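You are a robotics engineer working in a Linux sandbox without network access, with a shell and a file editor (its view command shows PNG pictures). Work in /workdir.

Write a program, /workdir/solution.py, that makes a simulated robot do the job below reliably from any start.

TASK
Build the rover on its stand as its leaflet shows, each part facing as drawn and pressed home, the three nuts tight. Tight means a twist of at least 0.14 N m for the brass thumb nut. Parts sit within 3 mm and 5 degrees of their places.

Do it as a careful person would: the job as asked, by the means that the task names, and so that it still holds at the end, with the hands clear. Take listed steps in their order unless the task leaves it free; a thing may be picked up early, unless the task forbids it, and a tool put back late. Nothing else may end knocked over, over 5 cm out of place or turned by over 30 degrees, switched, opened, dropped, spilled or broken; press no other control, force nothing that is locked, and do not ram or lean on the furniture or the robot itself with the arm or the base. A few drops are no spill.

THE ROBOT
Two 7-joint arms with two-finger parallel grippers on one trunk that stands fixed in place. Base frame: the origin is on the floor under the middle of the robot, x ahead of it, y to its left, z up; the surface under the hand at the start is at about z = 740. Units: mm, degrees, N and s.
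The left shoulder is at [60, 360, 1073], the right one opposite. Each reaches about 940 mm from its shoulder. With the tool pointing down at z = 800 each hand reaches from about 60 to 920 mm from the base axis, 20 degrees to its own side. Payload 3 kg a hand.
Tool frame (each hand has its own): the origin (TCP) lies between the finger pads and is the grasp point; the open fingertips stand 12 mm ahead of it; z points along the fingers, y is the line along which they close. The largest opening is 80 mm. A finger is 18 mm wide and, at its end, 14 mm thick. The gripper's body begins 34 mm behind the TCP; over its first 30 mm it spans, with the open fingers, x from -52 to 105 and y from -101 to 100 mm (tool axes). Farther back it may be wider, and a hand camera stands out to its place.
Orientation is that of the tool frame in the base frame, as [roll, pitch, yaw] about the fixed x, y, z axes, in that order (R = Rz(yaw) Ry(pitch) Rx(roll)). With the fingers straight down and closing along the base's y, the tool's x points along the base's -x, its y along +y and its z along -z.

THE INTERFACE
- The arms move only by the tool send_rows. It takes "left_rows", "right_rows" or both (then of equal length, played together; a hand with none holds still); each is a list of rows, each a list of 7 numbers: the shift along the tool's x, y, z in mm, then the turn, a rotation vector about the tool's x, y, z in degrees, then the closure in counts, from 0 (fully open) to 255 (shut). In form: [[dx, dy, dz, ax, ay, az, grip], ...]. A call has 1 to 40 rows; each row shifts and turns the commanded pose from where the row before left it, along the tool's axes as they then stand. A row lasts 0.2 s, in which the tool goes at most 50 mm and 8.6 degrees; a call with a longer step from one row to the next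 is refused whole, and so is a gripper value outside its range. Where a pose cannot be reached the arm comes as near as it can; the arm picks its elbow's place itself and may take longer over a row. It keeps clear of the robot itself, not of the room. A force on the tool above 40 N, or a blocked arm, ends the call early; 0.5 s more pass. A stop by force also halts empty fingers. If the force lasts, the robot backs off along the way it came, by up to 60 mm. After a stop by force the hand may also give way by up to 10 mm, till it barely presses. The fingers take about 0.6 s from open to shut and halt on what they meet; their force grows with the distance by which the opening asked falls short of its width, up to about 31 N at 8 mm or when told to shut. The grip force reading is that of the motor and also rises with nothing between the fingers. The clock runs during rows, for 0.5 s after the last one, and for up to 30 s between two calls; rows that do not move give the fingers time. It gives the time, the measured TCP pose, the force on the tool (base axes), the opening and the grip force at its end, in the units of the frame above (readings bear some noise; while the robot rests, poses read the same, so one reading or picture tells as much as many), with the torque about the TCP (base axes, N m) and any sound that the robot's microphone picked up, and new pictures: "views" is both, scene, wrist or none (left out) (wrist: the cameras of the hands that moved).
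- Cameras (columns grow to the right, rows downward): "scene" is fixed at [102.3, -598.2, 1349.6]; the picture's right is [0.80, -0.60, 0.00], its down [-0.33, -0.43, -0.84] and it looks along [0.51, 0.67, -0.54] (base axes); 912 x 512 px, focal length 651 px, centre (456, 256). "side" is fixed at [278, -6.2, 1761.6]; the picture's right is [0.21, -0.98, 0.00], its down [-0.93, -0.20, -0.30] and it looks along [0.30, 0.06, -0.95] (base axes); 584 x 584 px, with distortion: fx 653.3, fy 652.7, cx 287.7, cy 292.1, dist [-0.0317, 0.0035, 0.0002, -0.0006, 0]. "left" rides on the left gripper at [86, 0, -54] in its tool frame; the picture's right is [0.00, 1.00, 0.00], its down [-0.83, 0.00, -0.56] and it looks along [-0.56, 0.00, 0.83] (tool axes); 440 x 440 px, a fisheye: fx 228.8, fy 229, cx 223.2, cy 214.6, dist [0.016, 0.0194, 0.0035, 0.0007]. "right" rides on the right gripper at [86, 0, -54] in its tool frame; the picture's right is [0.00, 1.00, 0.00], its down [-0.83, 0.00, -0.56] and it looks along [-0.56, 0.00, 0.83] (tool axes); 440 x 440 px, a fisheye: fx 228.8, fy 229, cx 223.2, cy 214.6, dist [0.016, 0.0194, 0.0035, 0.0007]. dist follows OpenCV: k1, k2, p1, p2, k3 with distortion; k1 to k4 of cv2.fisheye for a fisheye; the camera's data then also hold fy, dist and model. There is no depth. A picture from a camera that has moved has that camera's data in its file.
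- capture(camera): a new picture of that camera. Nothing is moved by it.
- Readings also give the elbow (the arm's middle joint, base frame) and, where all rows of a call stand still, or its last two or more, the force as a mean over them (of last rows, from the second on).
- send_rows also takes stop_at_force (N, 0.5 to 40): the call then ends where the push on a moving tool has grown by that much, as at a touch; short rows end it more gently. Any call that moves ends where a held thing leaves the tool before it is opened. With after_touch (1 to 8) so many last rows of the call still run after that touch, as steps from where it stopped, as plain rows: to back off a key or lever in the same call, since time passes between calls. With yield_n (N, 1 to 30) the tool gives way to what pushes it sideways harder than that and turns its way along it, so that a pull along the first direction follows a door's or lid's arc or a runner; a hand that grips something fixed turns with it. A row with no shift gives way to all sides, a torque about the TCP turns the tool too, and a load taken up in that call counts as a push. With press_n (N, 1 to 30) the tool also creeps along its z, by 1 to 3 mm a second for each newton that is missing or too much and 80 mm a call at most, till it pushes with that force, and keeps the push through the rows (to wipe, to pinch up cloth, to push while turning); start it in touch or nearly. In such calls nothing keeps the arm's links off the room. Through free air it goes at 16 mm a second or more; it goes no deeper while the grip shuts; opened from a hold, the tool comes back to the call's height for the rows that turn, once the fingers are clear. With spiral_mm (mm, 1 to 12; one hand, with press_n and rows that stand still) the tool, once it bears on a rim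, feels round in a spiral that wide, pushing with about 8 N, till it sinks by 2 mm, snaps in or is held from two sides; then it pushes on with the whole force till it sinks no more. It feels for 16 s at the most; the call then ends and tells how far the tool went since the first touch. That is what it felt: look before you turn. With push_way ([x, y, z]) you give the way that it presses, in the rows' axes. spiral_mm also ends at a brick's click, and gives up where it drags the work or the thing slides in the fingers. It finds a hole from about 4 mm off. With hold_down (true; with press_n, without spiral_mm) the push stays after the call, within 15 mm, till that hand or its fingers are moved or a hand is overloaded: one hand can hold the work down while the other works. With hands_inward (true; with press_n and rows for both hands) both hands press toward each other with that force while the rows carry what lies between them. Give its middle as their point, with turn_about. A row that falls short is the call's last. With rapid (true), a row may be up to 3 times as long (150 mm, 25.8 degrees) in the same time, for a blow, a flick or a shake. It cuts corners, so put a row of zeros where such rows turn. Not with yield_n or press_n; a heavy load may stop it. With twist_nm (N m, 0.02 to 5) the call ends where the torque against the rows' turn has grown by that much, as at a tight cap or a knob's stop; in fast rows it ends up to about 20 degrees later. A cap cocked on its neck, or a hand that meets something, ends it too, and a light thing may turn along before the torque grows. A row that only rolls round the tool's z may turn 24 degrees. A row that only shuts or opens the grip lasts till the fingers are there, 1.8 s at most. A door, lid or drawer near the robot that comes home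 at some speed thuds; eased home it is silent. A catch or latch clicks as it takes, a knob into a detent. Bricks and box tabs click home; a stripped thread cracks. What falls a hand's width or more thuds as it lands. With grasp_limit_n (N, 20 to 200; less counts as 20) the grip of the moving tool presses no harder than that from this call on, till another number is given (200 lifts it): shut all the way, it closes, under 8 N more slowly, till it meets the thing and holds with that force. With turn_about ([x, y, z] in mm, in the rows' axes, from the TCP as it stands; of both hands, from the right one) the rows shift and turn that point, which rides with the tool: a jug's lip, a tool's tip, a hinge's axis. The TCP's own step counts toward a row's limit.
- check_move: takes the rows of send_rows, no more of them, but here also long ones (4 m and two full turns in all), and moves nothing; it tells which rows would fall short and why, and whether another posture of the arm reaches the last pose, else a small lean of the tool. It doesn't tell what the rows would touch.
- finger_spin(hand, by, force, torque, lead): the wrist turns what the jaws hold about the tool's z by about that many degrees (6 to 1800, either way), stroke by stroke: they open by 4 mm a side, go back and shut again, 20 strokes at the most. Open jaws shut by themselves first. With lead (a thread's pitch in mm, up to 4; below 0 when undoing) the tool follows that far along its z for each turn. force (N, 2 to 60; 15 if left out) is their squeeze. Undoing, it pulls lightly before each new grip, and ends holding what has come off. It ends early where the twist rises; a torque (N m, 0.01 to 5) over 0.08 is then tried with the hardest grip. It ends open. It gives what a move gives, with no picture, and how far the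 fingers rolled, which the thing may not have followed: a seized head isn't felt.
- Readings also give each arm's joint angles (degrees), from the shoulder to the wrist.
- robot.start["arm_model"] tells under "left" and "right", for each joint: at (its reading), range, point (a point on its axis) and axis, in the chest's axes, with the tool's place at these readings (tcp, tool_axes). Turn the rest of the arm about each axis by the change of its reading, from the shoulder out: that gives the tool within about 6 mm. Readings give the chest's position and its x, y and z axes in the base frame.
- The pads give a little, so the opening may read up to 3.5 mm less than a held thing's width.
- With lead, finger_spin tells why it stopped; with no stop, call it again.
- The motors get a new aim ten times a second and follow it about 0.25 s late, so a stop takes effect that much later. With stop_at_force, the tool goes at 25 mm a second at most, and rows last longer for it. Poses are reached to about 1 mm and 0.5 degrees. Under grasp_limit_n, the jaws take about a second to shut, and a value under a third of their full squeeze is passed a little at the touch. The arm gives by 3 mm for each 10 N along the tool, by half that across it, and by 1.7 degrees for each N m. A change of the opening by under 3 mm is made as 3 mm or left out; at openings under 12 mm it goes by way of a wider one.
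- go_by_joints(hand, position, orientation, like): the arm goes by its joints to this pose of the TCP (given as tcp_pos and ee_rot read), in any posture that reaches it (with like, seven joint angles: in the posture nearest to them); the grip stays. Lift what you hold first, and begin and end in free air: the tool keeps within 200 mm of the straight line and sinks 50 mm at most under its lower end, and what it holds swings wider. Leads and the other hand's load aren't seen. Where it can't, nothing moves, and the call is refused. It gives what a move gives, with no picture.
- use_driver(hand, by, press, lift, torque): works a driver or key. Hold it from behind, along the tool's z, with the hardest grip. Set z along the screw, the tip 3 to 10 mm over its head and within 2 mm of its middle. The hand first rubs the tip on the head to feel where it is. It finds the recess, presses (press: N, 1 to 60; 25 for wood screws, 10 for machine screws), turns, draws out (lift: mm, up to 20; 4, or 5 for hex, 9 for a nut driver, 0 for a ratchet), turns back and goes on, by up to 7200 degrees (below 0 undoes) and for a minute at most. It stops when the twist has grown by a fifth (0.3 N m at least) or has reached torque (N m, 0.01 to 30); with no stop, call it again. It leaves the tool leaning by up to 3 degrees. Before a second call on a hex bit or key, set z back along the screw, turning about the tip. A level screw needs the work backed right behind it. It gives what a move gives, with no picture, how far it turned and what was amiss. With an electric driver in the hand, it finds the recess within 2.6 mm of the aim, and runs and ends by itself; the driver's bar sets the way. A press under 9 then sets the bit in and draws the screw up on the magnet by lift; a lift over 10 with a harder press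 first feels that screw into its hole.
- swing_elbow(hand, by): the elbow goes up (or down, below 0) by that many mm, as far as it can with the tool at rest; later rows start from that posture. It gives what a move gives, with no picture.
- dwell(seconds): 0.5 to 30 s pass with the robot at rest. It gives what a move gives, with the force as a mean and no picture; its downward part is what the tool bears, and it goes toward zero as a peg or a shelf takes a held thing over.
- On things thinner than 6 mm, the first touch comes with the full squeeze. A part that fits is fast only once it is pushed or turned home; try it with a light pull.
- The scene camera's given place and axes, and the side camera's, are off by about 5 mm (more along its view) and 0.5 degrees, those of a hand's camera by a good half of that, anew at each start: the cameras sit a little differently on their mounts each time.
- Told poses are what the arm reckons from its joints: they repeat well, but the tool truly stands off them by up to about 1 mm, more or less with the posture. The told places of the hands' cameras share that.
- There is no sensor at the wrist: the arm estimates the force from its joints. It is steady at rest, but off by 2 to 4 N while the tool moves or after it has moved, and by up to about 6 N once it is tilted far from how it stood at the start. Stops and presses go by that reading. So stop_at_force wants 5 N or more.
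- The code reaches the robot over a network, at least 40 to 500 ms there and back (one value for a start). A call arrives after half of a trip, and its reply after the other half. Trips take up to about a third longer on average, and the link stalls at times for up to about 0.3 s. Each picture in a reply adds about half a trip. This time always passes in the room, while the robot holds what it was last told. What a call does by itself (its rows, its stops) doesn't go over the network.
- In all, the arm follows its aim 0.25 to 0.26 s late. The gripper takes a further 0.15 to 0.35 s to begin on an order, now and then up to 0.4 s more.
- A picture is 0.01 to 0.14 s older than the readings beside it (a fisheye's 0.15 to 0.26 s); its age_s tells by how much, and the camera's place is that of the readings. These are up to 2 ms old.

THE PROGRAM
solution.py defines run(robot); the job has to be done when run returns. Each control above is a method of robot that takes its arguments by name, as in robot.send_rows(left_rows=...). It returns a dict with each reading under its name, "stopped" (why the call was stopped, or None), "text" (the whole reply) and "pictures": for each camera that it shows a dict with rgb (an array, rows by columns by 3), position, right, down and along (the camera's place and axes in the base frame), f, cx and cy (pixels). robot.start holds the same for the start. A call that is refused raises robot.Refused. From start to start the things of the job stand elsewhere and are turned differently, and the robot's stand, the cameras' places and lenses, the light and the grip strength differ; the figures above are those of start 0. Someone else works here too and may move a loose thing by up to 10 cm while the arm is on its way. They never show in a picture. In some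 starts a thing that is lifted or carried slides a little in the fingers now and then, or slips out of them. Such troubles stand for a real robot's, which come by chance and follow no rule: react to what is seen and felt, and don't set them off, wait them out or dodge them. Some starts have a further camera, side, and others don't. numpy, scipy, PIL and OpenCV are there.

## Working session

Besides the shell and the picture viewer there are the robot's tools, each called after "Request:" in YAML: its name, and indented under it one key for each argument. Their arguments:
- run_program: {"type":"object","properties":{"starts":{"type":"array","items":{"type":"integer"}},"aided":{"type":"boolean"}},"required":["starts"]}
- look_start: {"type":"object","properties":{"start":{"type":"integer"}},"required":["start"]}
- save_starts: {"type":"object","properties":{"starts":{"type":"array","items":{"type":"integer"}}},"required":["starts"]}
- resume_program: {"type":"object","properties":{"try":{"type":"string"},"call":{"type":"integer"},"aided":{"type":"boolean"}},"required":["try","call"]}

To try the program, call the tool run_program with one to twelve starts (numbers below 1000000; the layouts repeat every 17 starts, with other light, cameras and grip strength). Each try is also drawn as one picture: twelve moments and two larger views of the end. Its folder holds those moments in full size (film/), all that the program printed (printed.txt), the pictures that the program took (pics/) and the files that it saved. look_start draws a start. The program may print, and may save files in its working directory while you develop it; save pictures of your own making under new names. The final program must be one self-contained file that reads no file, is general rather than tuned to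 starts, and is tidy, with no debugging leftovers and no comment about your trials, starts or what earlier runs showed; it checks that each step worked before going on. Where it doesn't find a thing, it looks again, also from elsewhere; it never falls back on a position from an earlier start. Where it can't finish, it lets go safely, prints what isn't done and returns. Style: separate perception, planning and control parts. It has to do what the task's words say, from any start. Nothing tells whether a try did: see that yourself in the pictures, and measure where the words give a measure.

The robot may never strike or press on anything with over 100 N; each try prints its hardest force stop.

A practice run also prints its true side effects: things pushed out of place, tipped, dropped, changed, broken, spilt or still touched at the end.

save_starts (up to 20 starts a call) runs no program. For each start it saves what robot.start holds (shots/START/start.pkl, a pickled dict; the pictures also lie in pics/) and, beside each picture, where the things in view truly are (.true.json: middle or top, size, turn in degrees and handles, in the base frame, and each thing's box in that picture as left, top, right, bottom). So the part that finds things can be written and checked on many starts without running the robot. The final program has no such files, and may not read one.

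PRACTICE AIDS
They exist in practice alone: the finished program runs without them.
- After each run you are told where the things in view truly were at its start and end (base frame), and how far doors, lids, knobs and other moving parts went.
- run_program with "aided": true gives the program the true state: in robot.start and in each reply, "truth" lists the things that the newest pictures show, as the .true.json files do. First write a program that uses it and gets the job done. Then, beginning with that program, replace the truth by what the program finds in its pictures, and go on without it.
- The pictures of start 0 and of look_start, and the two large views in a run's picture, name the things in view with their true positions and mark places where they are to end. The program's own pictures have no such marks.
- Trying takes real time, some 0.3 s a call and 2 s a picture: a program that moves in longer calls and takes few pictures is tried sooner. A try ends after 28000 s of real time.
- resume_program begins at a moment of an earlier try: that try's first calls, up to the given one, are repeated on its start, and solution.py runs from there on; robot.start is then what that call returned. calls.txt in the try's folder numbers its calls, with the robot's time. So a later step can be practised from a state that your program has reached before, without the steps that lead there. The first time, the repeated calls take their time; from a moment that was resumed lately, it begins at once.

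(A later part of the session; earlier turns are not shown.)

```bash
cd /workdir; cat src/g_arm.py src/b_shapes.py; cat dev/lg.sh
```

```text
# ----------------------------------------------------------------------------
# Control: one arm
# ----------------------------------------------------------------------------


class Setback(Exception):
    """Something didn't go as planned; the step can be tried again."""


class Load:
    """A part in a hand: where it came from, its pose in the tool's frame, and the view of it as it was taken."""

    def __init__(self, kind, grasp, origin, pose, view):
        self.kind, self.grasp, self.origin, self.view = kind, grasp, origin, view
        self.pose = self.pose_as_taken = pose


class Arm:
    """One arm with its hand and camera.  aim is the pose that the rows sent so far add up to."""

    def __init__(self, robot, side):
        self.robot, self.side = robot, side
        self.linkage = Linkage(robot.start, side)
        self.camera = Camera(robot.start["pictures"][side])
        self.snapped, self.parked, self.load = False, False, None
        self._read(robot.start)
        self.aim, self.opening = self.pose.copy(), 80.0

    def _read(self, reply):
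        self.reply = reply
        self.pose = shift(*reply[self.side + "_tcp_pos"])
        self.pose[:3, :3] = Rotation.from_euler("xyz", reply[self.side + "_ee_rot"], degrees=True).as_matrix()
        self.width = reply[self.side + "_gripper_width"]
        self.force = np.array(reply[self.side + "_ft_force"], float)
        self.torque = np.array(reply[self.side + "_torque"], float)
        self.joints = reply[self.side + "_joint angles"]
        self.snapped |= "snap" in reply["text"].partition("heard")[2]
        return reply

    @property
    def empty(self):
        return self.width < 2

    def _rows(self, poses, step):
        """Rows of tenths of a mm or degree, each with the aim that it leads to."""
        rows, aim, last = [], self.aim, self.aim
        for pose in poses:
            way = six(inverse(last) @ pose)
            count = math.ceil(max(length(way[:3]) / step, length(way[3:]) / 8.3) - 0.004)
            for share in range(1, count + 1):
                row = np.round(six(inverse(aim) @ last @ nudge(way * share / count)), 1)
                aim = aim @ nudge(row)
                rows.append((row, aim))
            last = pose if count else last
        return rows

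    def _send(self, rows, rest, bearing=False, **options):
        rows = rows + [(np.zeros(6), rows[-1][1] if rows else self.aim)] * rest
        for start in range(0, len(rows), 40):
            batch = rows[start:start + 40]
            grip = int(np.clip(round(255 * (1 - self.opening / 80)), 0, 255))
            numbers = [[float(value) for value in row] + [grip] for row, _ in batch]
            reply = self._read(self.robot.send_rows(**{self.side + "_rows": numbers}, **options))
            distance, angle = apart(batch[-1][1], self.pose)
            short = bool(reply["stopped"]) or (not bearing and (distance > 6 or angle > 4))
            log_call(self, len(batch), options, distance, angle)  #dev
            self.aim = self.pose.copy() if short or "press_n" in options else batch[-1][1]
            if self.load and "left the tool" in str(reply["stopped"]) and not self.empty:
                self.move(rest=4)
            if self.load and self.empty:
                raise Setback("the part slipped out of the fingers")
            if short:
                return False
        return True

    def move(self, *poses, step=45.0, rest=0, **options):
        """Go through the poses and stand still for some rows.  Tells whether the last pose was reached."""
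        return self._send(self._rows(poses, step), rest, **options)

    def roll(self, angle):
        """Turn about the tool's own z, which may go faster than other turns."""
        count = math.ceil(abs(angle) / 23.5)
        row = np.array([0, 0, 0, 0, 0, round(angle / count, 1)])
        return self._send([(row, self.aim @ nudge(row * (n + 1))) for n in range(count)], 0)

    def circle(self, centre, angle, sink=0.0, **options):
        """Turn clockwise about the upright through a point, sinking a little on the way."""
        shares = np.linspace(0, 1, math.ceil(abs(angle) / (4 if options else 8)) + 1)[1:]
        return self.move(*(raised(spun(self.aim, centre, -angle * share), -sink * share) for share in shares), **options)

    def rise(self, height=Planner.LOOK_HEIGHT):
        self.move(raised(self.aim, 12), raised(self.aim, height), step=12)

    def settle(self, goal, within=0.35):
        """Go to a pose in free air, then take out what the joints' friction leaves."""
        reached = self.move(goal, step=12, rest=1)
        for _ in range(2):
            if reached and max(apart(self.pose, goal)) > within:
                self.aim = self.pose.copy()
                reached = self.move(goal, rest=1)
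        return reached

    def feel(self, goal, step=3):
        """Go slowly toward a pose.  A touch counts when it is felt twice at one place.  Tells whether the way was free."""
        touched = None
        for _ in range(5):
            if self.move(goal, step=step, stop_at_force=7):
                return True
            if touched is not None and apart(touched, self.pose)[0] < 1.5:
                break
            touched = self.pose
        return False

    def spiral(self, way, force, width):
        """Feel round for a hole, pushing along a way."""
        self.move(rest=3, press_n=force, spiral_mm=width, push_way=[float(value) for value in way @ self.pose[:3, :3]])

    def push(self, way, forces):
        """Bear straight along a way with one force after another till something snaps, then ease off."""
        idle, free = self.force, True
        for force in forces:
            missing = force * way + self.force - idle
            free = self.move(moved(self.aim, 0.15 * missing + 0.22 * (missing @ way) * way), step=3, rest=1, bearing=True)
            if self.snapped or not free:
                break
        if free:
            self.move(placed(self.aim, self.pose[:3, 3]), step=5, rest=1)

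    def spin_tight(self, torque, pitch):
        """Whether the nut between the open fingers comes to bear a twist about the tool's z."""
        reply = self._read(self.robot.finger_spin(hand=self.side, by=120, force=30, torque=torque, lead=pitch))
        log_call(self, 0, {'spin': 1}, 0, 0)  #dev
        self.aim = self.pose.copy()
        return "torque" in str(reply["stopped"])

    def jaws(self, opening, rest=1):
        self.opening = opening
        self.move(rest=rest)

    def let_go(self, opening):
        held, self.load = self.width, None
        for more in 0, 3, 6:
            self.jaws(min(max(opening, held + 3) + more, 80), 2)
            if self.width > held + 1.8:
                return

    def askew(self):
        """Whether the elbow or the wrist has wandered far from its plain posture."""
        return abs(self.joints[2]) > 45 or abs(self.joints[4]) > 115

    def straighten(self):
        if abs(self.joints[2]) > 25 or abs(self.joints[4]) > 60:
            position, orientation = (self.reply[self.side + name] for name in ("_tcp_pos", "_ee_rot"))
            with contextlib.suppress(self.robot.Refused):
                self._read(self.robot.go_by_joints(hand=self.side, position=position, orientation=orientation, like=[0, -20, 0, 140, 0, 60, 0]))
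                log_call(self, 0, {'joints': 1}, 0, 0)  #dev
                self.aim = self.pose.copy()

    def view(self):
        self.move(rest=1)
        reply = self.robot.capture(camera=self.side)
        count_picture()  #dev
        return View(self.camera, reply["pictures"][self.side], self.pose, self.width)
# ----------------------------------------------------------------------------
# The kit.  Shapes are lists of solids.  A part's frame has its origin in the
# middle of its underside and the axes of the rover: x to the rear, z up.
# ----------------------------------------------------------------------------

# Colours as multiples of the colour of the bench.
COLOURS = dict(
    bench=(1, 1, 1), vague=(1, 1, 1), plate=(1.15, .98, 1.08), tab=(1.35, 1.12, 1.2), black=(.33, .28, .32),
    white=(1.5, 1.28, 1.36), yellow=(1.62, 1.14, .35), blue=(.48, .68, 1.28), red=(1.15, .33, .31), orange=(1.65, .75, .33),
    green=(.62, 1.02, .56), board=(.33, .65, .49), teal=(.27, .65, .72), purple=(.72, .42, .87), brass=(1.25, .85, .32),
    steel=(1.08, .94, 1), finger=(1.1, .98, 1.1), hole=(.36, .32, .32))
MATERIALS = list(COLOURS)
VAGUE = MATERIALS.index("vague")


class Solid:
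    """A box, or a cylinder along its own z."""

    def __init__(self, material, pose, half, round_=False):
        self.material, self.pose, self.half, self.round = MATERIALS.index(material), pose, np.array(half, float), round_


def about(middle, size):
    return middle - size / 2, middle + size / 2


def box(material, x, y, z):
    low, high = np.sort([x, y, z]).T
    return Solid(material, shift(*(low + high) / 2), (high - low) / 2)


def rod(material, radius, x, y, z):
    """A cylinder along that one of x, y, z which is given as a span."""
    axis = [isinstance(value, tuple) for value in (x, y, z)].index(True)
    pose = shift(np.mean(x), np.mean(y), np.mean(z)) @ (turn(y=90), turn(x=90), turn())[axis]
    return Solid(material, pose, (radius, radius, np.ptp((x, y, z)[axis]) / 2), True)


def socket(material, x, y, inner, wall, z):
    return ([box(material, about(x + s * (inner[0] + wall) / 2, wall), about(y, inner[1] + 2 * wall), z) for s in (-1, 1)]
            + [box(material, about(x, inner[0]), about(y + s * (inner[1] + wall) / 2, wall), z) for s in (-1, 1)])


def slab(material, x, y, z):
    """A plate whose rounded corners are left out of any comparison."""
    return [box(material, x, y, z)] + [rod("vague", 2.5, a, b, (z[0], z[1] + 0.1))
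                                       for a in (x[0] + 1, x[1] - 1) for b in (y[0] + 1, y[1] - 1)]


STUDS = ((58, 0), (-24, 41), (-24, -41))
STUD_TOP = 37.8
BENCH_TOP = 740.0
CHASSIS_HEIGHT = 30.0
CRADLE_HEIGHT = 31.0


def chassis_shape():
    shape = slab("plate", (-80, 80), (-51, 51), (-3, 0)) + socket("black", -69, 0, (10.7, 22.8), 2.6, (0, 6.2))
    for x in (-40, -8):
        shape += [box("black", about(x, 20.7), about(0, 52.7), (0, 2.1)), box("white", about(x + 1, 3), about(12, 6), (0, 2.3)),
                  box("white", about(x, 8), about(-12, 2), (0, 2.3)), box("white", about(x, 2), about(-12, 8), (0, 2.3))]
        for s, colour in ((1, "black"), (-1, "red")):
            shape.append(box(colour, about(x, 13.7), about(s * 27.3, 3.2), (0, 12.7)))
            shape += [box("black", about(x + t * 9, 2.9), about(s * 17.5, 6.7), (0, 9.2)) for t in (-1, 1)]
    for s, colour in ((1, "yellow"), (-1, "blue")):
        shape += socket(colour, 44, s * 38, (64.3, 19.4), 3.4, (0, 5.2))
    return shape + [rod("steel", 2.7, x, y, (0, STUD_TOP)) for x, y in STUDS]


def stand_shape():
    """The stand has the frame of a chassis that sits in the middle of it."""
    shape = [box("tab", about(82.5, 4.6), about(0, 40), (-25, 2.6)), box("tab", (-100, 100), about(0, 111.4), (-28, -25))]
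    for s in (-1, 1):
        shape.append(box("tab", about(-82.5, 4.6), about(s * 32, 24), (-25, 2.6)))
        shape += [box("tab", about(x, 20), about(s * 53.8, 4.6), (-25, 2.6)) for x in (-55, 15)]
    return shape


def battery_shape():
    return [rod("green", 7, 0, (-10.8, 25), 7), rod("red", 7, 0, (-23.8, -10.8), 7),
            rod("steel", 2.3, 0, (-25, -23.8), 7), rod("steel", 5, 0, (25, 25.2), 7)]


def motor_shape(colour, side):
    can = rod("steel", 1, (-28.5, -12), 0, 11)
    can.half[:2] = 9.5, 8.5
    return [box(colour, (-4, 32), about(0, 19), (0, 22)), box(colour, (-12, -4), about(0, 18.5), (0, 20)), can,
            box("black", (-32, -28.5), about(0, 15), about(11, 20)),
            rod("tab", 3.6, 20.2, (side * 9, side * 16.3), 12), rod("tab", 2.3, 20.2, (side * 16.3, side * 27.5), 12)]


def bumper_shape():
    return [box("orange", about(0, 13.6), about(0, 55.6), (7.6, 17)), box("black", about(0, 10), about(0, 22), (0, 7.6)),
            box("orange", (-13.9, -11.4), about(0, 75.3), (8.5, 16.8))] + [
                rod("steel", 2.3, (-11.4, -6.8), y, 12.3) for y in (-20, 20)]


def sleeve_shape():
    return [rod("white", 7.1, 0, 0, (0, 28)), rod("hole", 3.2, 0, 0, (-0.1, 28.1))]


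def deck_shape():
    shape = slab("board", (-56, 56), (-50, 50), (0, 2.2)) + socket("teal", -44, 0, (10, 22.1), 3.3, (2.2, 8.5))
    shape += socket("red", 12, 33, (22.1, 10), 3.3, (2.2, 8.5)) + socket("purple", 12, -33, (22.1, 10), 3.3, (2.2, 8.5))
    shape += [box("black", about(-3.8, 20), about(0, 20), (2.2, 20.3)), box("black", about(20, 12), about(0, 12), (2.2, 3.7))]
    return shape + [rod("plate", 3.4, x - 16, y, (-0.05, 2.25)) for x, y in STUDS]


def nut_shape():
    return [rod("brass", 10.8, 0, 0, (5.3, 15.5)), rod("brass", 6.9, 0, 0, (0, 5.3))]


def module_shape(colour, can, post):
    return [box(colour, about(0, 33.7), about(0, 21.8), (7.4, 10)), box("black", about(0, 22), about(0, 10), (0, 7.4)),
            box("steel", about(can[0], can[1]), about(0, can[2]), (10, can[3])), rod("black", post[1], post[0], 0, (10, post[2]))]


def sensor_shape():
    shape = [box("teal", (4.4, 7), about(0, 43.4), (7.6, 28)), box("black", about(1.4, 10), about(0, 22), (0, 7.6))]
    for y in (-13.1, 13.1):
        shape += [rod("steel", 7.8, (-6.4, 4.4), y, 18.3), rod("hole", 6.5, (-6.5, -6.4), y, 18.3)]
    return shape


def wheel_shape():
    """The wheel's origin is its centre; the hub faces -y."""
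    return [rod("black", 27.8, 0, about(0, 17.6), 0), rod("white", 20.8, 0, about(0, 18), 0),
            rod("orange", 7, 0, (-9.8, 0), 0), rod("hole", 1.2, 0, (0, 9.1), 0)]


def cradle_shape():
    """The cradle has the frame of the wheel that stands in it."""
    return [box("plate", (-36, 36), (-14, 14), (-31, -28))] + [
        box("plate", (s * 15, s * 24), (-14, 14), (-28, -21)) for s in (-1, 1)]


def finger_shape(width):
    shape = []
    for s in (-1, 1):
        near, pad, back = s * width / 2, s * (width / 2 + 8.5), s * (width / 2 + 14)
        shape += [box("black", (-9, 9), (near, pad), (-6, 12)), box("finger", (-9, 9), (pad, back), (-6, 12)),
                  Solid("finger", shift(0, near + s * 16, -13) @ turn(x=s * 30), (10, 3.5, 10)),
                  box("finger", (-10.5, 10.5), (near + s * 13, near + s * 25), (-36, -22))]
    return shape


HAND = [box("finger", (-16, 16), (-95, 95), (-38, -34)), box("finger", (-19.5, 19.5), (-100, 100), (-58, -38)),
        box("finger", (-26, 26), (-104, 104), (-110, -58)), box("black", (-52, 26), (-18, 18), (-85, -47)),
        box("black", (68, 105), (-15, 15), (-74, -37)), box("black", (28, 86), (-10, 10), (-100, -58)),
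        box("finger", (-55, 55), (-55, 55), (-260, -100))]
SHAPES = {
    "chassis": chassis_shape(), "stand": stand_shape(), "battery": battery_shape(), "bumper": bumper_shape(), "sleeve": sleeve_shape(),
    "yellow motor": motor_shape("yellow", 1), "blue motor": motor_shape("blue", -1), "deck": deck_shape(),
    "nut": nut_shape(), "sensor": sensor_shape(), "wheel": wheel_shape(), "cradle": cradle_shape(),
    "cradled wheel": wheel_shape() + cradle_shape(),
    "radio": module_shape("purple", (-3.5, 16.6, 17.6, 18), (12, 2.1, 39.5)),
    "driver": module_shape("red", (-4.5, 15, 18, 20.2), (10.5, 4.3, 20.2))}
ROUND = {"battery": 1, "wheel": 1, "sleeve": 2, "nut": 2}


def stands_on_end(kind, pose):
    """Whether a part looks the same when it is turned about the upright."""
    return kind in ROUND and abs(pose[2, ROUND[kind]]) > 0.99


def surface(shape, spacing):
    """Points all over a shape."""
    clouds = []
    for solid in shape:
        if solid.material != VAGUE:
            axes = [np.linspace(-1, 1, int(2 * half / spacing) + 2) for half in solid.half]
            points = np.vstack([np.stack(np.meshgrid(*axes[:k], (-1, 1), *axes[k + 1:]), -1).reshape(-1, 3) for k in range(3)])
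            if solid.round:
                points[:, :2] *= (np.abs(points[:, :2]).max(1) / (np.hypot(points[:, 0], points[:, 1]) + 1e-9))[:, None]
            clouds.append(carry(solid.pose, points * solid.half))
    return np.vstack(clouds).astype(np.float32)


@functools.lru_cache(maxsize=None)
def cloud(kind, spacing):
    return surface(SHAPES[kind], spacing)


@functools.lru_cache(maxsize=None)
def centre_of_mass(kind):
    solids = [solid for solid in SHAPES[kind] if solid.material != VAGUE]
    return np.average([solid.pose[:3, 3] for solid in solids], 0, [solid.half.prod() for solid in solids])


@functools.lru_cache(maxsize=None)
def hull(kind):
    return ConvexHull(cloud(kind, 1.5) - centre_of_mass(kind))


def poise(kind, pose):
    """How high a part's centre of mass lies above its lowest point."""
    return -(hull(kind).points[hull(kind).vertices] @ pose[2, :3]).min()


def grounded(kind, pose):
    """A part's pose, raised or lowered till it touches the bench."""
    return raised(pose, BENCH_TOP + poise(kind, pose) - carry(pose, centre_of_mass(kind))[2])


def leaning(kind, pose):
    """The angle by which a part is off the upright."""
    return abs(angle_between(pose[:3, 1], UP) - 90) if ROUND.get(kind) == 1 else angle_between(pose[:3, 2], UP)


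def has_fallen(kind, pose):
    return leaning(kind, pose) > 8 or apart(grounded(kind, pose), pose)[0] > 4


@functools.lru_cache(maxsize=None)
def rests(kind):
    """The different poses in which a part can lie on the bench, the upright one first."""
    def look(pose):
        if kind not in ROUND:
            return pose[2, :3]
        return abs(pose[2, 2]) if kind == "sleeve" else pose[2, ROUND[kind]]

    tips = [turn(z=yaw) @ turn(x=5) @ turn(z=-yaw) for yaw in range(0, 360, 30)]
    faces = [turn(*Rotation.align_vectors(-UP, face[:3])[0].as_rotvec(degrees=True)) for face in hull(kind).equations]
    found = [np.eye(4)]
    for pose in sorted(faces, key=lambda pose: poise(kind, pose)):
        if all(length(look(pose) - look(other)) > 0.2 for other in found):
            if min(poise(kind, tip @ pose) for tip in tips) > poise(kind, pose) - 0.1:
                found.append(pose)
    return [grounded(kind, pose) for pose in found]


@functools.lru_cache(maxsize=None)
def lean_at_rest(kind, up):
    """How far off the upright a part ends when it is let go on the bench; up is the upright in its frame till then."""
    up, corners = unit(np.array(up)), hull(kind).points[hull(kind).vertices]
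    ways = unit(np.array([way for way in itertools.product(range(-2, 3), repeat=3) if any(way)], float))
    while True:
        ups = np.vstack([up, unit(up + 0.035 * unit(across(ways, up)))])
        best = ((corners @ ups.T).min(0) + 0.003 * np.eye(len(ups))[0]).argmax()
        if not best:
            return abs(angle_between(up, np.eye(3)[1]) - 90) if ROUND.get(kind) == 1 else angle_between(up, UP)
        up = ups[best]


class Step:
    """One part of the leaflet: its seat in the chassis's frame, and the way that it goes in.

    It can first touch at the distance entry from its seat; nearer than inside it has found its socket."""

    def __init__(self, name, kind, seat, entry, inside, snaps=False, way=(0, 0, -1)):
        self.name, self.kind, self.seat, self.entry, self.inside = name, kind, seat, entry, inside
        self.snaps, self.way = snaps, np.array(way, float)


STUD_NAMES = "rear", "left", "right"
STEPS = [
    Step("front battery", "battery", shift(-40, 0, 2.1), 11, 5.5, True),
    Step("rear battery", "battery", shift(-8, 0, 2.1), 11, 5.5, True),
    Step("bumper", "bumper", shift(-68.5, 0, 0.3), 6.5, 3.8, True),
    Step("yellow motor", "yellow motor", shift(44, 38, 0), 5.5, 3.2, True),
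    Step("blue motor", "blue motor", shift(44, -38, 0), 5.5, 3.2, True),
    *(Step(name + " sleeve", "sleeve", shift(*stud), STUD_TOP, 1.5) for name, stud in zip(STUD_NAMES, STUDS)),
    Step("deck", "deck", shift(16, 0, 28), 10, 2.2),
    *(Step(name + " nut", "nut", shift(*stud, 30.2), 8, 8) for name, stud in zip(STUD_NAMES, STUDS)),
    Step("sensor", "sensor", shift(-29.4, 0, 30.6), 6.5, 3.8, True),
    Step("driver module", "driver", shift(28, 33, 30.6), 6.5, 3.8, True),
    Step("radio module", "radio", shift(28, -33, 30.6), 6.5, 3.8, True),
    Step("left wheel", "wheel", shift(64, 62.5, 11.5) @ turn(z=180), 12, 6, True, (0, -1, 0)),
    Step("right wheel", "wheel", shift(64, -62.5, 11.5), 12, 6, True, (0, 1, 0))]

# Where the fingers may hold each part: the middle of the pinch, the yaw of the tool, the width between the fingers,
# and how far the fingertips may reach past the middle, best first.
PINCHES = {
    "battery": [((0, 0, 7), 90, 14, (3.5, 2.3, 1.2))],
    "bumper": [((1.5, 0, 12.3), 0, 55.6, (5, 3)), ((-3.55, 0, 12.3), 90, 20.7, (5, 3))],
    "yellow motor": [((2, 0, 14), 0, 19, (6, 3.5))],
    "blue motor": [((2, 0, 14), 0, 19, (6, 3.5))],
    "sleeve": [((0, 0, 20), 0, 14.2, (6, 3))],
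    "deck": [((-3.8, 0, 14), 90, 20, (5.5, 3.5)), ((-3.8, 0, 14), 0, 20, (4, 2))],
    "nut": [((0, 0, 10.4), 0, 21.6, (2.8, 1.5, 0))],
    "sensor": [((0.3, 0, 19), 90, 13.4, (5.5, 3)), ((5.7, 0, 23), 0, 43.4, (4, 2))],
    **dict.fromkeys(("driver", "radio"), [((x, 0, 8.7), yaw, width, (4.5, 2.5))
                                          for x, yaw, width in ((0, 90, 33.7), (3.5, 0, 21.8), (7, 0, 21.8))]),
    "wheel": [((0, -2, 0), 90, 55.6, (6.5, 4)), ((0, -5, 0), 90, 55.6, (5, 2.5))]}
#!/bin/bash
# RUN from to [.]  (with "." the calls too)
f=/workdir/runs/$1/log.txt
if [ "$4" = "." ]; then awk -F'[[ ]' -v a=$2 -v b=$3 '$2>=a && $2<=b' $f | grep -v '   pic ' | sed -e 's/ T \[[^]]*\]//' -e 's/stopped in row/STOP/' -e 's/ (\(left\|right\) hand)//' -e "s/'stop_at_force'/sf/" -e 's/  */ /g' -e 's/the force on the tool changed by as much as was asked.*/touch/' | cut -c1-${5:-190}
else awk -F'[[ ]' -v a=$2 -v b=$3 '$2>=a && $2<=b' $f | grep -v '   pic \|\]    \. ' | sed 's/  */ /g' | cut -c1-170; fi
```

```bash
cd /workdir; cat src/f_plan.py; cat dev/t_rand.py
```

```text
# ----------------------------------------------------------------------------
# Planning: what an arm can reach, where there is room, how to hold a part
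# ----------------------------------------------------------------------------


def tool_pose(position, yaw, tilt=0.0):
    """Fingers down, the camera on the side that yaw names; a tilt above 0 points the fingers toward that side."""
    return shift(*position) @ turn(z=yaw) @ turn(x=180) @ turn(y=tilt)


def yaw_and_lean(pose):
    """A tool's orientation as a yaw with the fingers down, followed by a lean about a level axis."""
    lean = unit(np.cross(-UP, pose[:3, 2])) * angle_between(-UP, pose[:3, 2])
    return heading((turn(*-lean) @ pose)[:3, 0]), lean


class Linkage:
    """The posture of an arm with its elbow up."""

    UPPER, FORE, CRANK, WRIST, FLANGE = 326.6, 392.8, 12.1, 88.0, 207.0

    def __init__(self, start, side):
        chest = np.array(start["chest axes"]).T
        self.sense = 1 if side == "right" else -1
        self.shoulder = np.array(start["chest position"]) + chest @ start["arm_model"][side]["point"][0]

    def posture(self, poses):
        """The wrist's distance from the shoulder, its bend, its twist about the forearm, and the last joint's angle."""
        axis = poses[..., :3, 2]
        flange = poses[..., :3, 3] - self.FLANGE * axis - self.shoulder
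        forearm = unit(across(flange, UP)) - 0.3 * UP
        for _ in range(3):
            outward = unit(across(forearm, axis))
            span = flange - self.WRIST * outward
            stretch, along = np.sqrt(dot(span, span)), unit(span)
            cosine = (self.FORE ** 2 + stretch ** 2 - self.UPPER ** 2) / (2 * self.FORE * stretch)
            dip, below = np.arccos(np.minimum(cosine, 1)) + math.radians(self.CRANK), unit(across(-UP, along))
            forearm = along * np.cos(dip) + below * np.sin(dip)
        twist = angle_between(across(axis, forearm), below * np.cos(dip) - along * np.sin(dip))
        roll = self.sense * np.degrees(np.arctan2(dot(poses[..., :3, 1], outward), -dot(poses[..., :3, 0], outward)))
        return stretch[..., 0], angle_between(forearm, axis), twist, wrap(roll[..., 0] + 50) - 50

    def strain(self, poses):
        """Near 0 for an easy pose, more toward the limits, infinite beyond them."""
        stretch, bend, twist, roll = self.posture(poses)
        flange = poses[..., :3, 3] - self.FLANGE * poses[..., :3, 2] - self.shoulder
        inward = self.sense * np.degrees(np.arctan2(flange[..., 1], flange[..., 0]))
        within = (285 < stretch) & (stretch < 714) & (bend > 12) & (twist < 70) & (-198 < roll) & (roll < 95) & (inward < 56)
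        over = (stretch - 686) / 14, (340 - stretch) / 40, (28 - bend) / 12, (twist - 40) / 25, (abs(roll + 50) - 120) / 25, (inward - 45) / 6
        return np.where(within, sum(np.maximum(value, 0) ** 2 for value in over) + abs(roll + 20) / 600, math.inf)

    def sweep(self, start, goal, roll):
        """Poses from start to goal that turn the wrist, which stands at roll, the way round that it can go."""
        (yaw, lean), (goal_yaw, goal_lean) = yaw_and_lean(start), yaw_and_lean(goal)
        swing = wrap(heading(goal[:3, 3] - self.shoulder) - heading(start[:3, 3] - self.shoulder))
        expected = swing - self.sense * (self.posture(goal)[3] - roll)
        change = expected + wrap(goal_yaw - yaw - expected)
        count = math.ceil(max(apart(start, goal)[0] / 44, math.hypot(change, length(goal_lean - lean)) / 8.0, 1))
        poses = []
        for share in np.linspace(0, 1, count + 1)[1:]:
            pose = turn(*(lean + share * (goal_lean - lean))) @ tool_pose((0, 0, 0), yaw + share * change)
            poses.append(placed(pose, start[:3, 3] + share * (goal[:3, 3] - start[:3, 3])))
        return poses

    def vantages(self, point, yaw, tilt, ahead):
        """Poses that have a point some way ahead of the fingers, leaning no more than the reach asks, the best first."""
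        outward = unit(across(point - self.shoulder, UP))
        upright = tool_pose((0, 0, 0), heading(outward) + yaw, tilt) @ shift(-20, 0, -ahead)
        leans = np.arange(-12, 43, 6)
        poses = np.array([shift(*point) @ turn(*np.cross(outward, UP) * lean) @ upright for lean in leans])
        costs = self.strain(poses) + abs(leans) / 20
        return [poses[n] for n in np.argsort(costs) if costs[n] < math.inf]


HAND_POINTS = np.vstack([surface(HAND[:-1], 7), surface(HAND[-1:], 18)])


def finger_points(width):
    return surface(finger_shape(width), 3)


@functools.lru_cache(maxsize=None)
def hand_corners(width):
    points = np.vstack([HAND_POINTS, finger_points(width)])
    return points[ConvexHull(points).vertices]


def headroom(tools, width):
    """How far the hand and its fingers keep above the bench at some poses."""
    return (tools[..., 2, :3] @ hand_corners(round(width)).T).min(-1) + tools[..., 2, 3] - BENCH_TOP


class Relief:
    """The height of everything on the bench, as it is and widened by some margins."""

    MARGINS = 0, 1.5, 4, 10

    def __init__(self, bench, scene):
        self.bench, self.size = bench, len(bench.leaflets) * bench.STEP
        heights = BENCH_TOP + cv2.resize(bench.leaflets, (self.size, self.size), interpolation=cv2.INTER_NEAREST)
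        for kind, pose in scene:
            points = carry(pose, cloud(kind, 0.7))
            np.maximum.at(heights, self.cells(points), points[:, 2].astype(np.float32))
        discs = [cv2.getStructuringElement(cv2.MORPH_ELLIPSE, (2 * int(margin) + 1,) * 2) for margin in self.MARGINS]
        self.layers = [cv2.dilate(heights, disc) for disc in discs]
        self.clutter = BENCH_TOP + cv2.resize(bench.clutter, (self.size, self.size), interpolation=cv2.INTER_NEAREST)

    def cells(self, points):
        return tuple(np.clip(points[:, :2] - self.bench.middle + self.bench.REACH + 0.5, 0, self.size - 1).astype(int).T)

    def room(self, points, above):
        """The widest margin that some points keep, beside things and up to above over them; -1 where they touch."""
        cells = self.cells(points)
        for margin, layer in zip(self.MARGINS[::-1], self.layers[::-1]):
            if (points[:, 2] - layer[cells]).min() > min(margin + 0.3, above):
                return margin
        return -1

    def in_clutter(self, points):
        return bool((points[:, 2] < self.clutter[self.cells(points)]).any())

    def hand_cost(self, tool):
        points = carry(tool, HAND_POINTS)
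        return {10: 0, 4: 1.0, 1.5: 4.0}.get(self.room(points, 10), math.inf) + self.in_clutter(points)

    def finger_cost(self, tool, width):
        points = carry(tool, finger_points(round(2 * width) / 2))
        cost = {10: 0, 4: 0.1, 1.5: 0.8, 0: 0.8}.get(self.room(points, 1.2), math.inf) + self.in_clutter(points)
        return cost + 1.2 * np.clip(3.2 - (points[:, 2] - self.layers[1][self.cells(points)]).min(), 0, 2)

    def has_room_for(self, kind, pose):
        points = carry(pose, cloud(kind, 4))
        return self.room(points + 11 * UP, 10) == 10 and not self.in_clutter(points + UP)

    def free_spots(self):
        """Bare places in front of the stand, the roomiest first."""
        taken = np.maximum(self.layers[0], self.clutter) > BENCH_TOP + 0.5
        space = cv2.distanceTransform((~taken).astype(np.uint8), cv2.DIST_L2, 3)
        spots = grid(self.bench.middle, 240, BENCH_TOP, 10).reshape(-1, 3)
        handy = np.r_[self.bench.middle - (170, 0), BENCH_TOP]
        merit = np.minimum(space[self.cells(spots)], 70) - 0.06 * np.linalg.norm(spots - handy, axis=1)
        chosen = []
        for spot in spots[np.argsort(-merit)][:500]:
            if all(length(spot - other) > 55 for other in chosen):
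                chosen.append(spot)
        return chosen[:8]


class Grasp:
    """A pose of the tool in a part's frame.  A rough one may shift the part as it closes: it is good for carrying only."""

    def __init__(self, pose, width, cost=0.0, tilt=0, rough=False):
        self.pose, self.width, self.cost, self.tilt, self.rough = pose, width, cost, tilt, rough


@functools.lru_cache(maxsize=None)
def grasps(kind, skews=(0,)):
    """The ways to hold a part from above without touching it elsewhere, the plainest first."""
    found = []
    flips, skews = ((0,), (0,)) if ROUND.get(kind) == 2 else ((0, 180), skews)
    tilts = 0, 6, -6, 12, -12, 18, -18, 24, -24, 30, 38, 46
    for rank, (middle, yaw, width, bites) in enumerate(PINCHES[kind]):
        for flip, skew, tilt, (depth, bite) in itertools.product(flips, skews, tilts, enumerate(bites)):
            pose = tool_pose(middle, yaw + flip + skew, tilt) @ shift(z=bite - 12)
            x, y, z = carry(inverse(pose), cloud(kind, 1.5)).T
            between = (abs(x) < 10) & (abs(y) < width / 2 + 22) & (z < 12.8)
            met, aside = y[between], x[between]
            squares_up = skew * (aside[met.argmax()] - aside[met.argmin()]) > 0
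            fits = squares_up and np.ptp(met) < width + 14 if skew else abs(met).max() < width / 2 + 0.8
            if fits and not ((abs(x) < 30) & (z < -31)).any():
                cost = 0.8 * rank + 0.5 * depth + 0.6 * (tilt / 20) ** 2 + abs(tilt) / 100 + bool(skew) + abs(skew) / 15
                pose, span = (pose @ shift(y=(met.min() + met.max()) / 2), np.ptp(met)) if skew else (pose, width)
                found.append(Grasp(pose, span, cost, tilt, bool(skew)))
    return sorted(found, key=price)


def rough_grasps(kind, frames, tilts, slack):
    """The ways to pinch a part about its middle, the tool tilted in one of some frames, where the pads meet it opposite each other.

    slack is how far the two touches may be out of line, as a share of the width."""
    found = []
    for frame, tilt, aside, bite in itertools.product(frames, tilts, (0, 5, -5), (7, 4, 1, -2)):
        pose = placed(frame, centre_of_mass(kind)) @ tool_pose((0, 0, 0), 0, tilt) @ shift(aside, 0, bite - 12)
        x, y, z = carry(inverse(pose), cloud(kind, 1.5)).T
        between, on_pad = (abs(x) < 10) & (z < 13), (abs(x) < 8) & (abs(z - 3) < 8)
        if on_pad.any() and np.ptp(y[between]) < 75.5:
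            ends = y[between].min(), y[between].max()
            touches = [np.c_[x, z][on_pad & (abs(y - end) < 0.3 + 3 * slack)] for end in ends]
            if all(len(touch) for touch in touches):
                low, high = np.maximum(*(touch.min(0) for touch in touches)), np.minimum(*(touch.max(0) for touch in touches))
                if (high - low).min() > -1.5 - slack * np.ptp(ends) and (slack or (high - low).max() > 4):
                    cost = 12 / max((high - low).max(), 4) + length((low + high) / 2 - (-aside, 12 - bite)) / 10 + (7 - bite) / 6
                    cost += 20 * slack - min((high - low).min(), 0) / 2
                    found.append(Grasp(pose @ shift(y=np.mean(ends)), np.ptp(ends), cost, tilt, True))
    return sorted(found, key=price)


@functools.lru_cache(maxsize=None)
def grasps_all_round(kind):
    """The ways to pinch a part along its x or its y, from whatever side."""
    yaws = {1: (90, 270), 2: (0,)}.get(ROUND.get(kind), (0, 90, 180, 270))
    return rough_grasps(kind, [turn(z=yaw) for yaw in yaws], range(-180, 180, 6), 0)


def grasps_from_above(kind, pose):
    """The ways to pinch a part as it lies, in whatever direction."""
    return rough_grasps(kind, [inverse(pose) @ turn(z=yaw) for yaw in range(0, 360, 15)], range(-36, 49, 12), 0.3)


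def lookalikes(kind, pose, step=15):
    """The poses in which a part looks the same."""
    if kind not in ROUND:
        return pose[None]
    step, middle = step if abs(pose[2, ROUND[kind]]) > 0.9 else 6, shift(*centre_of_mass(kind))
    poses = np.array([pose @ middle @ turn(*np.eye(3)[ROUND[kind]] * angle) @ inverse(middle) for angle in range(0, 360, step)])
    reversible = kind == "sleeve" and leaning(kind, pose) > 45
    return np.vstack([poses, poses @ shift(z=28) @ turn(x=180)]) if reversible else poses


class Hold:
    """One end of a transfer: the part's pose, the tool's pose and how far the fingers open there."""

    def __init__(self, cost, part=None, tool=None, opening=None):
        self.cost, self.part, self.tool, self.opening = cost, part, tool, opening


class Transfer:
    def __init__(self, cost, side=None, grasp=None, pick=None, place=None):
        self.cost, self.side, self.grasp, self.pick, self.place = cost, side, grasp, pick, place


class Stroke:
    """A way to turn a nut: the tool's pose about the nut's axis goes clockwise from the angle start by arc."""

    def __init__(self, cost, side=None, grasp=None, start=None, arc=None):
        self.cost, self.side, self.grasp, self.start, self.arc = cost, side, grasp, start, arc


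def price(option):
    return option.cost


class Planner:
    """Plans among the things of a relief.  Gaps and offsets come with what speaks against them."""

    LOOK_HEIGHT = 60
    PICK_GAPS = (16, 0), (10, 0.4), (6, 1.2), (4, 2.5)
    RELEASE_GAPS = (4.5, 0), (2.5, 0.3)
    OFFSETS = (0, 0), (9, 1.5), (-9, 1.5), (17, 2.2), (-17, 2.2), (24, 3), (-24, 3), (27, 3), (-27, 3)
    SKEWS = 0, 15, -15, 30, -30, 45, -45

    def __init__(self, linkages, relief, shunned=()):
        self.linkages, self.relief, self.shunned = linkages, relief, shunned

    def hold(self, side, grasp, parts, gaps, ways=(), offsets=OFFSETS[:1], limit=math.inf):
        """The best of some poses of a part for a grasp.  ways gives the further poses that the tool has to take.

        With an offset the hand stands to one side, and the closing fingers draw the part to their middle."""
        options, tools = [], parts @ grasp.pose
        steep = -tools[:, 2, 2] > (0.4 if grasp.rough else 0.55)
        parts = parts[steep & (abs(tools[:, 2, 1]) < 0.6) & (headroom(tools, grasp.width) > 0.3)]
        for offset, dislike in offsets if len(parts) else ():
            tools = np.array([way @ parts @ grasp.pose @ shift(y=offset) for way in (np.eye(4), *ways)])
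            slant = abs(tools[0, :, 2, 1])
            strain = self.linkages[side].strain(np.concatenate([tools, shift(z=self.LOOK_HEIGHT) @ tools[-1:]])).max(0)
            costs = np.where(offset and slant > 0.1, math.inf, dislike + strain + 4 * slant ** 2)
            options += [(costs[n], parts[n], tools[:, n], grasp.width + 2 * abs(offset)) for n in np.flatnonzero(costs < limit)]
        best = Hold(math.inf)
        for cost, part, tools, span in sorted(options, key=first):
            if cost >= limit:
                break
            cost += max(self.relief.hand_cost(tool) for tool in tools)
            cost += sum(3 for pose in self.shunned if max(apart(pose, tools[0])) < 14)
            for gap, dislike in gaps:
                if cost + dislike < limit and span + gap < 80:
                    total = cost + dislike + max(self.relief.finger_cost(tool, span + gap) for tool in tools)
                    if total < limit:
                        best, limit = Hold(total, part, tools[0], span + gap), total
        return best

    def pick(self, side, kind, grasp, starts, limit):
        offsets = self.OFFSETS[:1 if kind == "wheel" else None]
        return self.hold(side, grasp, starts, self.PICK_GAPS, (), offsets, limit)

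    def transfer(self, kind, start, goal, ways=(), limit=math.inf):
        """The best way to take a part straight from its start to its goal."""
        best = Transfer(math.inf)
        starts, goals = lookalikes(kind, start), lookalikes(kind, goal)
        for grasp, side in itertools.product(grasps(kind), self.linkages):
            if grasp.cost < limit:
                place = self.hold(side, grasp, goals, self.RELEASE_GAPS, ways, limit=limit - grasp.cost)
                if place.cost < math.inf:
                    pick = self.pick(side, kind, grasp, starts, limit - grasp.cost - place.cost)
                    if pick.cost < math.inf:
                        best = Transfer(grasp.cost + place.cost + pick.cost, side, grasp, pick, place)
                        limit = best.cost - 0.2
        return best

    def stops(self, kind):
        """Poses in which a part can be set down on the bench, spot by spot."""
        yaws = (0,) if ROUND.get(kind) == 2 else range(0, 360, 45)
        for spot in self.relief.free_spots():
            poses = [shift(*spot[:2]) @ turn(z=yaw) @ rests(kind)[0] for yaw in yaws]
            yield [pose for pose in poses if self.relief.has_room_for(kind, pose)]

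    def lifts(self, kind, starts, ways, limit, spread):
        """Transfers without a place for those of some grasps that cost up to spread more than the best."""
        found = []
        for grasp, side in itertools.product(ways, self.linkages):
            if grasp.cost < limit:
                pick = self.pick(side, kind, grasp, starts, limit - grasp.cost)
                if pick.cost < math.inf:
                    found.append(Transfer(grasp.cost + pick.cost, side, grasp, pick))
                    limit = min(limit, found[-1].cost + spread)
        return sorted(found, key=price)

    def picks(self, kind, start, limit=math.inf):
        """The best ways just to lift a part."""
        starts = lookalikes(kind, start, 5)
        if has_fallen(kind, start):
            found = self.lifts(kind, starts[::3], grasps_all_round(kind), limit, 8)
        else:
            found = self.lifts(kind, starts, grasps(kind, self.SKEWS), limit, 2.5)[:12]
        return found or self.lifts(kind, start[None], grasps_from_above(kind, start), limit, 3)

    def righting(self, kind, picks, facing):
        """The transfer, among some picks, that leaves a fallen part as near to upright as can be at a free spot.

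        Where it is likely to fall over again, it is turned by about facing, so that the hand gets at it another way."""
        options, best, spots = [], Transfer(math.inf), self.relief.free_spots()[:4]
        for leg, tilt in itertools.product(picks, range(-36, 67, 3)):
            parts = [tool_pose((0, 0, 0), 0, tilt + slip) @ inverse(leg.grasp.pose) for slip in (0, -6, 6, -12, 12)]
            ends = np.array([lean_at_rest(kind, tuple(part[2, :3].round(2))) for part in parts])
            cost = leg.cost + np.mean(9 * (ends > 8) + ends / 12) + leaning(kind, parts[0]) / 8
            options.append((cost, leg, parts[0], range(facing - 45, facing + 46, 30) if ends[0] > 8 else range(0, 360, 30)))
        for cost, leg, part, yaws in sorted(options, key=first):
            if cost >= best.cost - 0.2:
                break
            part = grounded(kind, placed(part, (0, 0, 0)))
            lowest = headroom(part @ leg.grasp.pose, 40)
            if lowest > 2 and cost + 4 * (lowest < 4.3) < best.cost - 0.2:
                parts = [shift(*spot[:2]) @ turn(z=yaw) @ part for spot in spots for yaw in yaws]
                parts = np.array([pose for pose in parts if self.relief.has_room_for(kind, pose)]).reshape(-1, 4, 4)
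                place = self.hold(leg.side, leg.grasp, parts, ((79.9 - leg.grasp.width, 0), (12, 1.5)), limit=best.cost - cost)
                if place.cost < math.inf:
                    best = Transfer(cost + place.cost, leg.side, leg.grasp, leg.pick, place)
        return best

    def relay(self, kind, start, goal, ways=(), limit=math.inf):
        """The first of two transfers that take a part to its goal by way of a free spot.  Its cost is that of both."""
        best, picks = Transfer(math.inf), self.picks(kind, start, limit)
        for count, stops in enumerate(self.stops(kind) if picks else ()):
            for stop in stops:
                second = self.transfer(kind, stop, goal, ways, limit - picks[0].cost).cost
                for leg in picks:
                    cost = leg.cost + second
                    if cost < limit:
                        place = self.hold(leg.side, leg.grasp, lookalikes(kind, stop), self.PICK_GAPS, limit=limit - cost)
                        if place.cost < math.inf:
                            best = Transfer(cost + place.cost, leg.side, leg.grasp, leg.pick, place)
                            limit = best.cost - 0.2
            if best.cost < picks[0].cost + 2 + 1.5 * count:
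                break
        return best

    def stroke(self, centre):
        """The best way to turn the nut that sits at a centre."""
        best, angles = Stroke(math.inf), np.arange(0, 360, 10)
        spins = np.array([shift(*centre) @ turn(z=angle) for angle in angles])
        for grasp, (side, linkage) in itertools.product(grasps("nut"), self.linkages.items()):
            tools = spins @ grasp.pose
            strains = linkage.strain(tools)
            if grasp.cost + 300 / min(270, 10 * (strains < 3).sum() + 1) < best.cost:
                costs = [strain + self.relief.hand_cost(tool) + self.relief.finger_cost(tool, grasp.width + 6)
                         if strain < 3 else math.inf for strain, tool in zip(strains, tools)]
                for start in range(len(angles)):
                    worst = np.maximum.accumulate(np.take(costs, start - np.arange(28), mode="wrap"))
                    totals = grasp.cost + worst[1:] + 300 / angles[1:28]
                    if totals.min() < best.cost:
                        best = Stroke(totals.min(), side, grasp, angles[start], angles[1 + totals.argmin()])
        return best

    def route(self, side, start, goal, roll, points):
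        """Legs, each a list of poses, that lead from start to goal and keep some points of the tool clear of everything."""
        best, linkage, floor = (math.inf, None), self.linkages[side], min(start[2, 3], goal[2, 3])
        detours = itertools.product((0, 80, 170), (0, 20, 45, 75, 110, 150, 200))
        for back, rise in sorted(detours, key=lambda detour: 2 * detour[0] + detour[1]):
            corners = [raised(pose, max(0.0, floor + rise - pose[2, 3])) for pose in (start, goal)]
            corners[1:1] = [moved(pose, (-min(back, max(0.0, pose[0, 3] - 480)), 0, 0)) for pose in corners if back]
            legs, middle = [[pose] for pose in corners + [goal]], len(corners) // 2
            legs[middle] = linkage.sweep(corners[middle - 1], corners[middle], roll)
            poses = sum(legs[:-1], [])
            faults = sum(strain == math.inf and apart(start, pose)[0] > 5 for pose, strain in zip(poses, linkage.strain(np.array(poses))))
            fine = (a @ nudge(six(inverse(a) @ b) * share) for a, b in zip(poses, poses[1:])
                    for share in np.linspace(0, 1, 3 + int(apart(a, b)[0] / 12))[1:])
            for pose in itertools.chain(poses[:1], fine):
                if faults >= best[0]:
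                    break
                faults += {10: 0, 4: 3, 1.5: 10}.get(self.relief.room(carry(pose, points) - 4 * UP, 10), 100)
            best = min(best, (faults, legs), key=first)
            if not faults:
                break
        log('route faults', best[0], 'back', back, 'rise', rise) if best[0] else 0  #dev
        return best[1]
"""planning only, on made-up layouts: python3 dev/t_rand.py first last"""
exec(open('/workdir/dev/t_plan.py').read().split('for st in [int')[0])
for f in ('g_arm','h_job'): exec(''.join(l for l in open(f'/workdir/src/{f}.py') if not l.rstrip().endswith('#dev')))
from scipy.spatial import cKDTree
import types
POS={}
for st in range(17):
    C,T=truth(st)
    for k,p in T: POS.setdefault(k,[]).append(p[:2,3]-C[:2,3])
ALL=np.vstack([v for k,v in POS.items() if k not in('wheel',)])
def layout(seed):
    rng=np.random.default_rng(seed); C=shift(rng.choice([680,730,780]),rng.choice([30,-20,-70,-120]),770); B=FB(C)
    T=[('wheel',shift(C[0,3]-75,C[1,3]+s*165,771)@turn(z=90+90*s)) for s in(1,-1)]
    fixed=[('chassis',C),('stand',C)]+[('cradle',p) for k,p in T]
    pts=[carry(p,cloud(k,3))[:,:2] for k,p in T+fixed[2:]]; S=cKDTree(carry(C,cloud('stand',3))[:,:2])
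    for k in ['deck','battery','battery','bumper','yellow motor','blue motor']+['sleeve']*3+['nut']*3+['sensor','driver','radio']:
        tree=cKDTree(np.vstack(pts))
        while True:
            src=np.array(POS[k]) if k in('deck','battery') or (k!='bumper' and rng.random()<.5) else ALL
            xy=src[rng.integers(len(src))]+rng.normal(0,18,2)
            p=shift(*(C[:2,3]+xy),740)@turn(z=rng.uniform(-40,40) if k=='battery' else rng.uniform(0,360)); q=carry(p,cloud(k,3))[:,:2]; r=q-C[:2,3]
            if r[:,0].min()<-245 or r[:,1].min()<-318 or r[:,1].max()>345 or ((r[:,0]>138)&(r[:,1]>-215)).any() or p[0,3]>908: continue
            if tree.query(q)[0].min()>=20 and S.query(q)[0].min()>=11: break
        T.append((k,p)); pts.append(q)
    return C,T,B,fixed
class Fake(Builder):
    def __init__(s,seed):
        C,T,B,fixed=layout(seed); s.arms={k:types.SimpleNamespace(linkage=v,load=None) for k,v in LK.items()}
        w=s.work=Workplace.__new__(Workplace); w.chassis=w.stand=C; w.bench=B; w.fitted=[]; w.impostors=[]; w.loose=[Find(k,p,1.0) for k,p in T]; w.cradles=[p for k,p in T if k=='wheel']
        s.shunned,s.last_seen,s.trouble,s.chance,s.notes=[],{},'',np.random.default_rng(0),[]; s.robot=types.SimpleNamespace(Refused=KeyError); s.C=C
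    def take(s,find,tr):
        s.work.loose.remove(find); s.held=find
        if tr.cost>7 or tr.pick.cost>4.5: s.notes.append(f'{find.kind}@{(find.pose[:2,3]-s.C[:2,3]).round()} {tr.cost:.0f}/{tr.pick.cost:.0f}{" rough" if tr.grasp.rough else ""}')
    def insert(s,arm,step,place): s.work.fitted.append(step)
    def set_down(s,arm,hold): s.work.loose.append(Find(s.held.kind,hold.part,1.0)); s.notes.append('~')
    def lose(s,find,suspect=False): s.notes.append(f'STUCK {find.kind}@{(find.pose[:2,3]-s.C[:2,3]).round()}'); raise StopIteration
    def finish(s,step): return True
if __name__=='__main__':
  for seed in range(int(sys.argv[1]),int(sys.argv[2])):
    t=time.time(); b=Fake(seed); ok=False
    try:
        b.clear_the_way(); ok=all(b.do(step) for step in STEPS)
    except StopIteration: pass
    print(seed,b.C[:2,3],'ok' if ok else 'FAIL '+b.trouble,' '.join(b.notes),f'{time.time()-t:.0f}s',flush=True)
```

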